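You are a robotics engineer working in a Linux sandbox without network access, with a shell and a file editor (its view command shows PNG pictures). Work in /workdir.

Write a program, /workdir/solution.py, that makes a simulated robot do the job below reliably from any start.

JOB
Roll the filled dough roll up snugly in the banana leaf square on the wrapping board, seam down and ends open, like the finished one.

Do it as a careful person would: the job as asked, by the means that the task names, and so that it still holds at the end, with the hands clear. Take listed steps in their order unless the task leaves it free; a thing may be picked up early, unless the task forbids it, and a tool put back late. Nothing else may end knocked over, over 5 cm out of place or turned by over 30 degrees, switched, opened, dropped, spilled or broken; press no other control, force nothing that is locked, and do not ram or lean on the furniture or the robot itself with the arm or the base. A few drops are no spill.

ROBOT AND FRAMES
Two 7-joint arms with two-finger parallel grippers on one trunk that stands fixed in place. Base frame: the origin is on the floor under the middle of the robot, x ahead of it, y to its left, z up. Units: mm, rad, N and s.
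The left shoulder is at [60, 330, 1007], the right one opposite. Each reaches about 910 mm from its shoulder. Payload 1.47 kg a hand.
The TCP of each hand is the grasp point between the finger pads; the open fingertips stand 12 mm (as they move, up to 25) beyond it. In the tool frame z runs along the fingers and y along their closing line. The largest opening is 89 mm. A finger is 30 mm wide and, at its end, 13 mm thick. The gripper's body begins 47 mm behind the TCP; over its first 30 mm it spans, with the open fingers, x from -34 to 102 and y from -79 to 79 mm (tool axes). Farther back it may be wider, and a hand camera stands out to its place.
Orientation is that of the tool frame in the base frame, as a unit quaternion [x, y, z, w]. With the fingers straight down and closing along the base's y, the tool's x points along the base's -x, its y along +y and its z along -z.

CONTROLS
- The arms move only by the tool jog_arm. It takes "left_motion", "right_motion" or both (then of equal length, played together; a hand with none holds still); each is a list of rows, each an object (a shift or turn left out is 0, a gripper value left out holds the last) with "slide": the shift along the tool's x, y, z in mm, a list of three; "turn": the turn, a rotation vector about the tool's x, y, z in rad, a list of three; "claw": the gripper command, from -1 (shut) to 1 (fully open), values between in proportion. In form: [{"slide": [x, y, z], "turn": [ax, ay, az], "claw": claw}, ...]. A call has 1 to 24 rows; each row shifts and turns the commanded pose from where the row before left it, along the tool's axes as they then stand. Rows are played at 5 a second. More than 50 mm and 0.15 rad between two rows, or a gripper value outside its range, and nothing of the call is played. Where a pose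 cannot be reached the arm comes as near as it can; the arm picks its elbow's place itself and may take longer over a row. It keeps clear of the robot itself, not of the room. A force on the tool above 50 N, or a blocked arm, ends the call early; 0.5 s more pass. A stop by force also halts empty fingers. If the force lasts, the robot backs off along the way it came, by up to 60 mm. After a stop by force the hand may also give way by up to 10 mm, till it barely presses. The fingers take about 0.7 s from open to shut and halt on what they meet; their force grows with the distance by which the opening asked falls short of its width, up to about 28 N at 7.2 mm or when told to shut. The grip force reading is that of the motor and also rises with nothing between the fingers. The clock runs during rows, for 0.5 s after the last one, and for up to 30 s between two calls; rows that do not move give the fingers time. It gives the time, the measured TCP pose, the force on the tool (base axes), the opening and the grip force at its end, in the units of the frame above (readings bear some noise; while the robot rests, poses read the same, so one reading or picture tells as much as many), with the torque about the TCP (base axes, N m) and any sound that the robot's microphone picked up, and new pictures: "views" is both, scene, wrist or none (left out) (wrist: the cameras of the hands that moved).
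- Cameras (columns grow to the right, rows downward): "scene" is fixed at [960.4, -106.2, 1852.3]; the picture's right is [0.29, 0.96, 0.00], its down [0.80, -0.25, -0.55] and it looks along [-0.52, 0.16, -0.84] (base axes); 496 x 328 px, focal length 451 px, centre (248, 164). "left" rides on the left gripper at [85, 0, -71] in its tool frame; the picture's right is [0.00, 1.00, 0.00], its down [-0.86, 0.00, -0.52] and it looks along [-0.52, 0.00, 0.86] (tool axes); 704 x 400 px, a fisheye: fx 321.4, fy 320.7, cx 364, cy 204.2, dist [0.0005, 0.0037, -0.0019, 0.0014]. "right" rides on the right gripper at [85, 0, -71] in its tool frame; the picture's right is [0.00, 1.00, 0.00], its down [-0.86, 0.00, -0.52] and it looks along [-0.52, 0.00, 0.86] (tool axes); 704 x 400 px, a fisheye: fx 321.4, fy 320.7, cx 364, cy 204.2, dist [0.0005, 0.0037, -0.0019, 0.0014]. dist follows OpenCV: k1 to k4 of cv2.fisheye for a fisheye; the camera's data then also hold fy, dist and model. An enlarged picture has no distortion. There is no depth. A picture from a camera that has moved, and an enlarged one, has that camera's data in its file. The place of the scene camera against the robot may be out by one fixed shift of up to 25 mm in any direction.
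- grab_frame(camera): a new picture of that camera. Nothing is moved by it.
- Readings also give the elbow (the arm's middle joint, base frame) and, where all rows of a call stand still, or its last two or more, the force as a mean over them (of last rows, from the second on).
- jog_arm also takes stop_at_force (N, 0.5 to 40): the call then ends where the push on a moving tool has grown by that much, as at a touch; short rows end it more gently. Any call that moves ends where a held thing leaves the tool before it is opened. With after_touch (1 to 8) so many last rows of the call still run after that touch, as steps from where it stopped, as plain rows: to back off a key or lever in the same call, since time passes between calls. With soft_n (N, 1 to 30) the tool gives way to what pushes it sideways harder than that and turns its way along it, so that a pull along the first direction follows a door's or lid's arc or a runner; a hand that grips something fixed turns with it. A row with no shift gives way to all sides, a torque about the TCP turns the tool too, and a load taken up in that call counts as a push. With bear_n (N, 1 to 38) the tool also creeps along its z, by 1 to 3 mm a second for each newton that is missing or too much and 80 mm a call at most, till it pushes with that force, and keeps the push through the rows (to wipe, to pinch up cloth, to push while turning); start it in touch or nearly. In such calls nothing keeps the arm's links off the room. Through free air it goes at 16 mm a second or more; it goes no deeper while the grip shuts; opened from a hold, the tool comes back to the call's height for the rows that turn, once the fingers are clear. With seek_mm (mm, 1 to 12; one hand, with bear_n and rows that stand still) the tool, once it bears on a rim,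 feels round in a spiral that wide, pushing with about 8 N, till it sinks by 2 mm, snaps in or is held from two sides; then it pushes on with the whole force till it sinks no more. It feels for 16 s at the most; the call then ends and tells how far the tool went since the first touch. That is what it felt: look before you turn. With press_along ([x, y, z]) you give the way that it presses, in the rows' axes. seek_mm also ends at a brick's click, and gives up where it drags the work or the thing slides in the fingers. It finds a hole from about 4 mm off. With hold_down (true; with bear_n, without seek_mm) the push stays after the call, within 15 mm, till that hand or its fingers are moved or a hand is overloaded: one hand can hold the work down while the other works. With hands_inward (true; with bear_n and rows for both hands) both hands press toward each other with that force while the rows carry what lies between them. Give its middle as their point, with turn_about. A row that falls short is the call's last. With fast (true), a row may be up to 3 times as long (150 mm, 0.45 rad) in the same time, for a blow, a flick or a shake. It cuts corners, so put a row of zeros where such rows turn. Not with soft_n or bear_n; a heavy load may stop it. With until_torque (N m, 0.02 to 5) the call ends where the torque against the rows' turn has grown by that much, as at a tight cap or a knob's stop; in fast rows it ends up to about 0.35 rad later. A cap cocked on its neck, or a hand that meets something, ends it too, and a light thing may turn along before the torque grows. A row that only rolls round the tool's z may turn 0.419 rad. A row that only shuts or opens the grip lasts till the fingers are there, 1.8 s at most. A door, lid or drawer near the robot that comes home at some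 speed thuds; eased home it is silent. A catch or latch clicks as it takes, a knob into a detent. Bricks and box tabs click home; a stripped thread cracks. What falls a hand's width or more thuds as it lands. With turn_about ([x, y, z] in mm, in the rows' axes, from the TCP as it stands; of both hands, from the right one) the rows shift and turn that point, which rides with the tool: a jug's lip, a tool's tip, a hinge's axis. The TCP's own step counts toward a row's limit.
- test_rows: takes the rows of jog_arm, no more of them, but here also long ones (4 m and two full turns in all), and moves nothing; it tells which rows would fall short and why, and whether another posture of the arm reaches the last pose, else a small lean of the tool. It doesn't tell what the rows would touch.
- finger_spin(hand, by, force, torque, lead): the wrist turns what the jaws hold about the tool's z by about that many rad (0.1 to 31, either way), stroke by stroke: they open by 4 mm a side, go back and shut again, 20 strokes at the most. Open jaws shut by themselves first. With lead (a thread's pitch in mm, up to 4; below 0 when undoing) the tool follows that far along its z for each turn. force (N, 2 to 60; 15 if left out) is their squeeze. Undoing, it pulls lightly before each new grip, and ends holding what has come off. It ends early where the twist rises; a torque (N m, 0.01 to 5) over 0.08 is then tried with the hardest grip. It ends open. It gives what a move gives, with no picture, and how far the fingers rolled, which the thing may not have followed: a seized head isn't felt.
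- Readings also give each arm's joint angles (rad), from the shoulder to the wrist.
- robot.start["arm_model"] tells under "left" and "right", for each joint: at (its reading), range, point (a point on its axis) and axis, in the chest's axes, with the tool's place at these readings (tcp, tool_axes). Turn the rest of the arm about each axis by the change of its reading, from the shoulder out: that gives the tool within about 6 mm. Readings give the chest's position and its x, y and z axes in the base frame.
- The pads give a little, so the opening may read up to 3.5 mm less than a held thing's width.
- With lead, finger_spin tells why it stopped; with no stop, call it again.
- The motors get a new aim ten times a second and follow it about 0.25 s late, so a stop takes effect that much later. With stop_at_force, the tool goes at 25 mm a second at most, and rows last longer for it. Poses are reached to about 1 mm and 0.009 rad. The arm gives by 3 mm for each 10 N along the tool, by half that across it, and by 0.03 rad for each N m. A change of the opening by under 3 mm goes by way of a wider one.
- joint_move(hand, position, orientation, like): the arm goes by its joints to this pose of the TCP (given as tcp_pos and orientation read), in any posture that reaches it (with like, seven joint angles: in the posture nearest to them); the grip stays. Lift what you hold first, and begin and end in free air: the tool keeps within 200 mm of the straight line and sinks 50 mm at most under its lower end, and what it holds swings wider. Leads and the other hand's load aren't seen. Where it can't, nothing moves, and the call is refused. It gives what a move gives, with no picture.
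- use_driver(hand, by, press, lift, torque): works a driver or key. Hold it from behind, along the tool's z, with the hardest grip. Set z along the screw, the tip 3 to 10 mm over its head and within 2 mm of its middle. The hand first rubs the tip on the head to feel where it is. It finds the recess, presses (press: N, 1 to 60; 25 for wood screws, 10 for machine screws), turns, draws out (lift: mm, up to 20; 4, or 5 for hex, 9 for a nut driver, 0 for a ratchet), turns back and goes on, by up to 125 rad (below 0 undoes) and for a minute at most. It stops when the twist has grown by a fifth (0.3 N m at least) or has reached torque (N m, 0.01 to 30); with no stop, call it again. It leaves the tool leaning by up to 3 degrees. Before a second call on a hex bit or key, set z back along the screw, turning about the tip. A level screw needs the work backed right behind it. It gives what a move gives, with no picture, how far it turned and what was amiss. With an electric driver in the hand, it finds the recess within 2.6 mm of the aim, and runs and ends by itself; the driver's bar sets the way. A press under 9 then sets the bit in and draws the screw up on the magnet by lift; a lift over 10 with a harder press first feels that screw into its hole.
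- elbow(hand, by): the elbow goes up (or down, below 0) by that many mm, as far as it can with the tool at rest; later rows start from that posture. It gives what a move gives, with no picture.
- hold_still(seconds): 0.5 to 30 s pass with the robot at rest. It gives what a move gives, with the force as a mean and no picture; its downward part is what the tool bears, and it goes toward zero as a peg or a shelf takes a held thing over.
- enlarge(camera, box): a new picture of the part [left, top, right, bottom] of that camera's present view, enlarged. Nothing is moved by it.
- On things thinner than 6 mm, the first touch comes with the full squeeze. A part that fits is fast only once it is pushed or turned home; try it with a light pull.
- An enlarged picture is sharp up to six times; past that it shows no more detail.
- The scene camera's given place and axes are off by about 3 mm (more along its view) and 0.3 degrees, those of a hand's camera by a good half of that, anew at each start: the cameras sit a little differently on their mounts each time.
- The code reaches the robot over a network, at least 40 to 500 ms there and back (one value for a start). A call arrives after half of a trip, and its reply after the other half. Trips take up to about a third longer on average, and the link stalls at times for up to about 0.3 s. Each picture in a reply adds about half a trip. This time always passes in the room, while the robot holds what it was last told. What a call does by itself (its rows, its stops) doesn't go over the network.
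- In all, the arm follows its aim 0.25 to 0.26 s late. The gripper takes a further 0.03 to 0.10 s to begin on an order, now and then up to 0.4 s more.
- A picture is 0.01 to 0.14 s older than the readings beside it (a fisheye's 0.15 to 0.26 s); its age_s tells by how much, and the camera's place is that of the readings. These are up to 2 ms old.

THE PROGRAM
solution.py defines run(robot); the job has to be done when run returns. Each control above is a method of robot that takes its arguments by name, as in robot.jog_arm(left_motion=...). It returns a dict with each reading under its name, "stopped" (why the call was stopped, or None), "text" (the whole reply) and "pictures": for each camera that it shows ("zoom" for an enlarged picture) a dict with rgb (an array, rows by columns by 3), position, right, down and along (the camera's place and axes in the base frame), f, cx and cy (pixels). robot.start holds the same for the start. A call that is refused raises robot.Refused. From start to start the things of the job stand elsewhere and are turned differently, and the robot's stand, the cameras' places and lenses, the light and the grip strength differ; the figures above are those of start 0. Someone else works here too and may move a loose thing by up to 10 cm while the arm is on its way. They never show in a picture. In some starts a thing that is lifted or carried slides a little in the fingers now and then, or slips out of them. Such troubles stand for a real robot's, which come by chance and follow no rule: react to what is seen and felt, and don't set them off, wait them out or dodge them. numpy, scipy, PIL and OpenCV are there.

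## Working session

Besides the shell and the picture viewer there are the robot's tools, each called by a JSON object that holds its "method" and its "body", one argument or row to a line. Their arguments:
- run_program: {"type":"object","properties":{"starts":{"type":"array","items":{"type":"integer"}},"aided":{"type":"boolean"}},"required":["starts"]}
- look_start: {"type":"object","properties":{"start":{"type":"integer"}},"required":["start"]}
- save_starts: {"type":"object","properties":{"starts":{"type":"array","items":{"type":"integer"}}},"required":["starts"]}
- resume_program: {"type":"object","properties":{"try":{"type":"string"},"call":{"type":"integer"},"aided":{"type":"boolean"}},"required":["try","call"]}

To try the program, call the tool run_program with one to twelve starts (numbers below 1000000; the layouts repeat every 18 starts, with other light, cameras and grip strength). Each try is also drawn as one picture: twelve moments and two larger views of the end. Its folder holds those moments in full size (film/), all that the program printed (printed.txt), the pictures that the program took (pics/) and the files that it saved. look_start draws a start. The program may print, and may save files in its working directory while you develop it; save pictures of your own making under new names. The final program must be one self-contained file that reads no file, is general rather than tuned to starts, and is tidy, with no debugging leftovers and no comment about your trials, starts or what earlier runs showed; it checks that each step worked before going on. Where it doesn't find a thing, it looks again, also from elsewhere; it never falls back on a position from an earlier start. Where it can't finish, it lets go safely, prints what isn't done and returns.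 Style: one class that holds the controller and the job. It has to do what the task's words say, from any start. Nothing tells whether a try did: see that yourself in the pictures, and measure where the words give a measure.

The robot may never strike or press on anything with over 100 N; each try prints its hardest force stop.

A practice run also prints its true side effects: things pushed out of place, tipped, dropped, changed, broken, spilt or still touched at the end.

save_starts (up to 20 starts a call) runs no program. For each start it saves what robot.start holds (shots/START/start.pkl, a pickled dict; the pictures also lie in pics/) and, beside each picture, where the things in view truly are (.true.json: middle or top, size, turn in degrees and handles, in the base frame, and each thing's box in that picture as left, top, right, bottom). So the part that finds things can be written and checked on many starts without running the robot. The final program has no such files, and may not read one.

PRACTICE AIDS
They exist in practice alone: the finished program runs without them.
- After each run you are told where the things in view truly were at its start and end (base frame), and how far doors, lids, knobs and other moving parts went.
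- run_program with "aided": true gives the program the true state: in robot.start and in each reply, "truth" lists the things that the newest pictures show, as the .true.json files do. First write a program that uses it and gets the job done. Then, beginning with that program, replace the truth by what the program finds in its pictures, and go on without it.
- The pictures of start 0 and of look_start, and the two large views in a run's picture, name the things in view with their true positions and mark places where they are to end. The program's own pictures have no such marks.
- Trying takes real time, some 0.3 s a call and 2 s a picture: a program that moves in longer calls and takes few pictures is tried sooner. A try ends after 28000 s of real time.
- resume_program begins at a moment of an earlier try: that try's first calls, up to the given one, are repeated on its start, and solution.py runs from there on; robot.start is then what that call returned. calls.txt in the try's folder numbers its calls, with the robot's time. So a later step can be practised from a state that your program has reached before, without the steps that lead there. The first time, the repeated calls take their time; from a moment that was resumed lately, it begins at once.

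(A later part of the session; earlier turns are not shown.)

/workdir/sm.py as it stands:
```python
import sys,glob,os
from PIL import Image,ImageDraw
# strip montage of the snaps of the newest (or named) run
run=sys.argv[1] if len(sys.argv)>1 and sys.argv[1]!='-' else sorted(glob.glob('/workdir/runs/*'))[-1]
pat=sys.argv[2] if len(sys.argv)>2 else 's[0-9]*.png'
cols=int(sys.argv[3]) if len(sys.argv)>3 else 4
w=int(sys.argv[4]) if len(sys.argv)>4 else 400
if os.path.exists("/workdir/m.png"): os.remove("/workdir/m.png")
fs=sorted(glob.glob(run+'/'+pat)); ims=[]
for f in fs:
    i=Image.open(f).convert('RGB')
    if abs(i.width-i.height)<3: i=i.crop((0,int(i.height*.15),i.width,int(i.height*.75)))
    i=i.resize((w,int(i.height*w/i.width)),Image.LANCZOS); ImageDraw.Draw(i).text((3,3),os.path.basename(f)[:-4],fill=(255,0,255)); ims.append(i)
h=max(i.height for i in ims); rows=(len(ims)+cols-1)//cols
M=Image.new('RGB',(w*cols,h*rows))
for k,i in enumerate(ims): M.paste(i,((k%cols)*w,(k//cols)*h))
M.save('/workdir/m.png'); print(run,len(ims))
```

```bash
cd /workdir; cat runs/035_start0/printed.txt | head -40; python3 sm.py runs/035_start0 's*.png' 3 520
```

```text
   hold? True 22 25.7 10.4 None t 19.0
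   hold? True 22 25.7 10.2 None t 20.7
   hold? True 22 25.3 10.4 None t 22.8
   hold? True 22 25.3 10.3 None t 24.7
   hold? True 22 25.3 10.8 None t 26.4
survey leaf [17.  -0.4  0. ] 0.4 dough [75.9 -0.7  9. ] 2
survey leaf [-19.9   0.4   0. ] -0.5 dough [38.4 -1.4  9. ] 1
   hold? True 22 25.5 10.3 None t 69.2
clamped  t 69 (23 -55 22) (132 -60 0) (25 60 45) (136 55 0) top 47 | D [39.8  0.   9. ] yaw 1 tilt 4 | w 25.5 Fr [-0.8 -0.4 -0.1] Fl [ 0.6  0.6 -0.7]
   hold? True 22 25.5 11.4 None t 70.8
   hold? True 22 25.5 10.7 None t 71.9
   hold? True 22 25.2 9.8 None t 74.3
   hold? True 22 25.2 10.2 None t 76.7
   hold? True 22 25.2 10.0 None t 79.0
   hold? True 22 25.2 9.9 None t 80.5
turned   t 81 (-24 -59 -3) (87 -60 46) (-24 55 -3) (85 55 30) top 49 | D [70.3  2.1 11. ] yaw 2 tilt 4 | w 25.2 Fr [0.1 0.4 0. ] Fl [0.3 0.1 0.4]
folded   t 87 (-26 -59 -3) (82 -60 10) (-24 57 -3) (81 55 5) top 30 | D [68.1  1.4  9. ] yaw 1 tilt 10 | w 69.9 Fr [-0.3 -0.   0.1] Fl [ 0.6 -0.3 -0.4]
kept     t104 (-26 -59 -3) (82 -59 11) (-24 57 -3) (82 56 8) top 42 | D [68.1  1.4  9. ] yaw 1 tilt 9 | w 69.9 Fr [-0.1 -0.9 -0.6] Fl [0.1 0.1 0.3]
over     t120 (51 -59 10) (99 -57 59) (48 55 17) (84 55 6) top 69 | D [68.8  2.1  9. ] yaw 2 tilt 9 | w 80.1 Fr [ 0.6  0.  -0.1] Fl [ 0.7 -0.6  0.3]
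let      t123 (47 -59 14) (122 -59 18) (46 56 15) (119 55 23) top 29 | D [68.8  2.1  9. ] yaw 1 tilt 9 | w 80.1 Fr [-0.1 -0.3  1.6] Fl [-0.4  0.5  0.5]
tight    t127 (56 -60 8) (128 -59 1) (51 55 12) (125 57 8) top 18 | D [73.1  2.1  9. ] yaw 2 tilt 6 | w 80.1 Fr [ 0.3  0.  -0.2] Fl [0.  0.  0.1]
pinned   t136 (56 -60 8) (128 -59 3) (50 55 10) (125 56 10) top 18 | D [73.1  2.1  9. ] yaw 2 tilt 5 | w 80.1 Fr [ 0.9 -0.2  0.5] Fl [-0.1 -0.1  0.5]
lifted   t141 (55 -59 9) (128 -59 4) (50 56 10) (125 56 9) top 19 | D [73.1  2.1  9. ] yaw 2 tilt 4 | w 50.0 Fr [-0.5  0.2  0.8] Fl [-1.4 -0.   1. ]
   hold? True 24 26.7 10.3 None t 147.4
gripped  t159 (59 -60 9) (128 -57 0) (51 54 14) (124 57 0) top 25 | D [71.   1.4  9. ] yaw 1 tilt 3 | w 26.4 Fr [0.4 0.1 0.1] Fl [ 0.9 -0.1  0.4]
   hold? True 24 26.4 8.5 None t 162.7
   hold? True 24 26.4 9.2 None t 164.2
   hold? True 24 25.8 8.1 None t 166.7
   hold? True 24 25.8 8.8 None t 169.0
   hold? True 24 25.8 8.3 None t 171.3
   hold? True 24 26.0 9.3 None t 173.4
hanging  t175 (70 -61 0) (123 -61 53) (74 54 0) (113 52 37) top 57 | D [104.2 -10.5  40. ] yaw 2 tilt 30 | w 26.0 Fr [1.7 0.3 0.1] Fl [-0.5 -0.2  0. ]
trailing t179 (50 -61 0) (118 -61 31) (51 54 0) (106 52 22) top 36 | D [96.4 -9.8 21. ] yaw 2 tilt 23 | w 26.0 Fr [-0.4 -0.1  0.4] Fl [-0.6  0.6  0.2]
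down     t184 (17 -62 0) (96 -60 10) (15 53 0) (84 54 7) top 25 | D [73.1 -9.1 10. ] yaw 1 tilt 5 | w 26.0 Fr [-1.1  0.4  0.1] Fl [-0.1  0.4  0.4]
end      t189 (19 -62 10) (96 -60 10) (15 53 2) (88 54 7) top 24 | D [73.8 -8.4  9. ] yaw 1 tilt 0 | w 45.7 Fr [0.7 0.  0.2] Fl [0.8 0.4 0.3]
runs/035_start0 5
```

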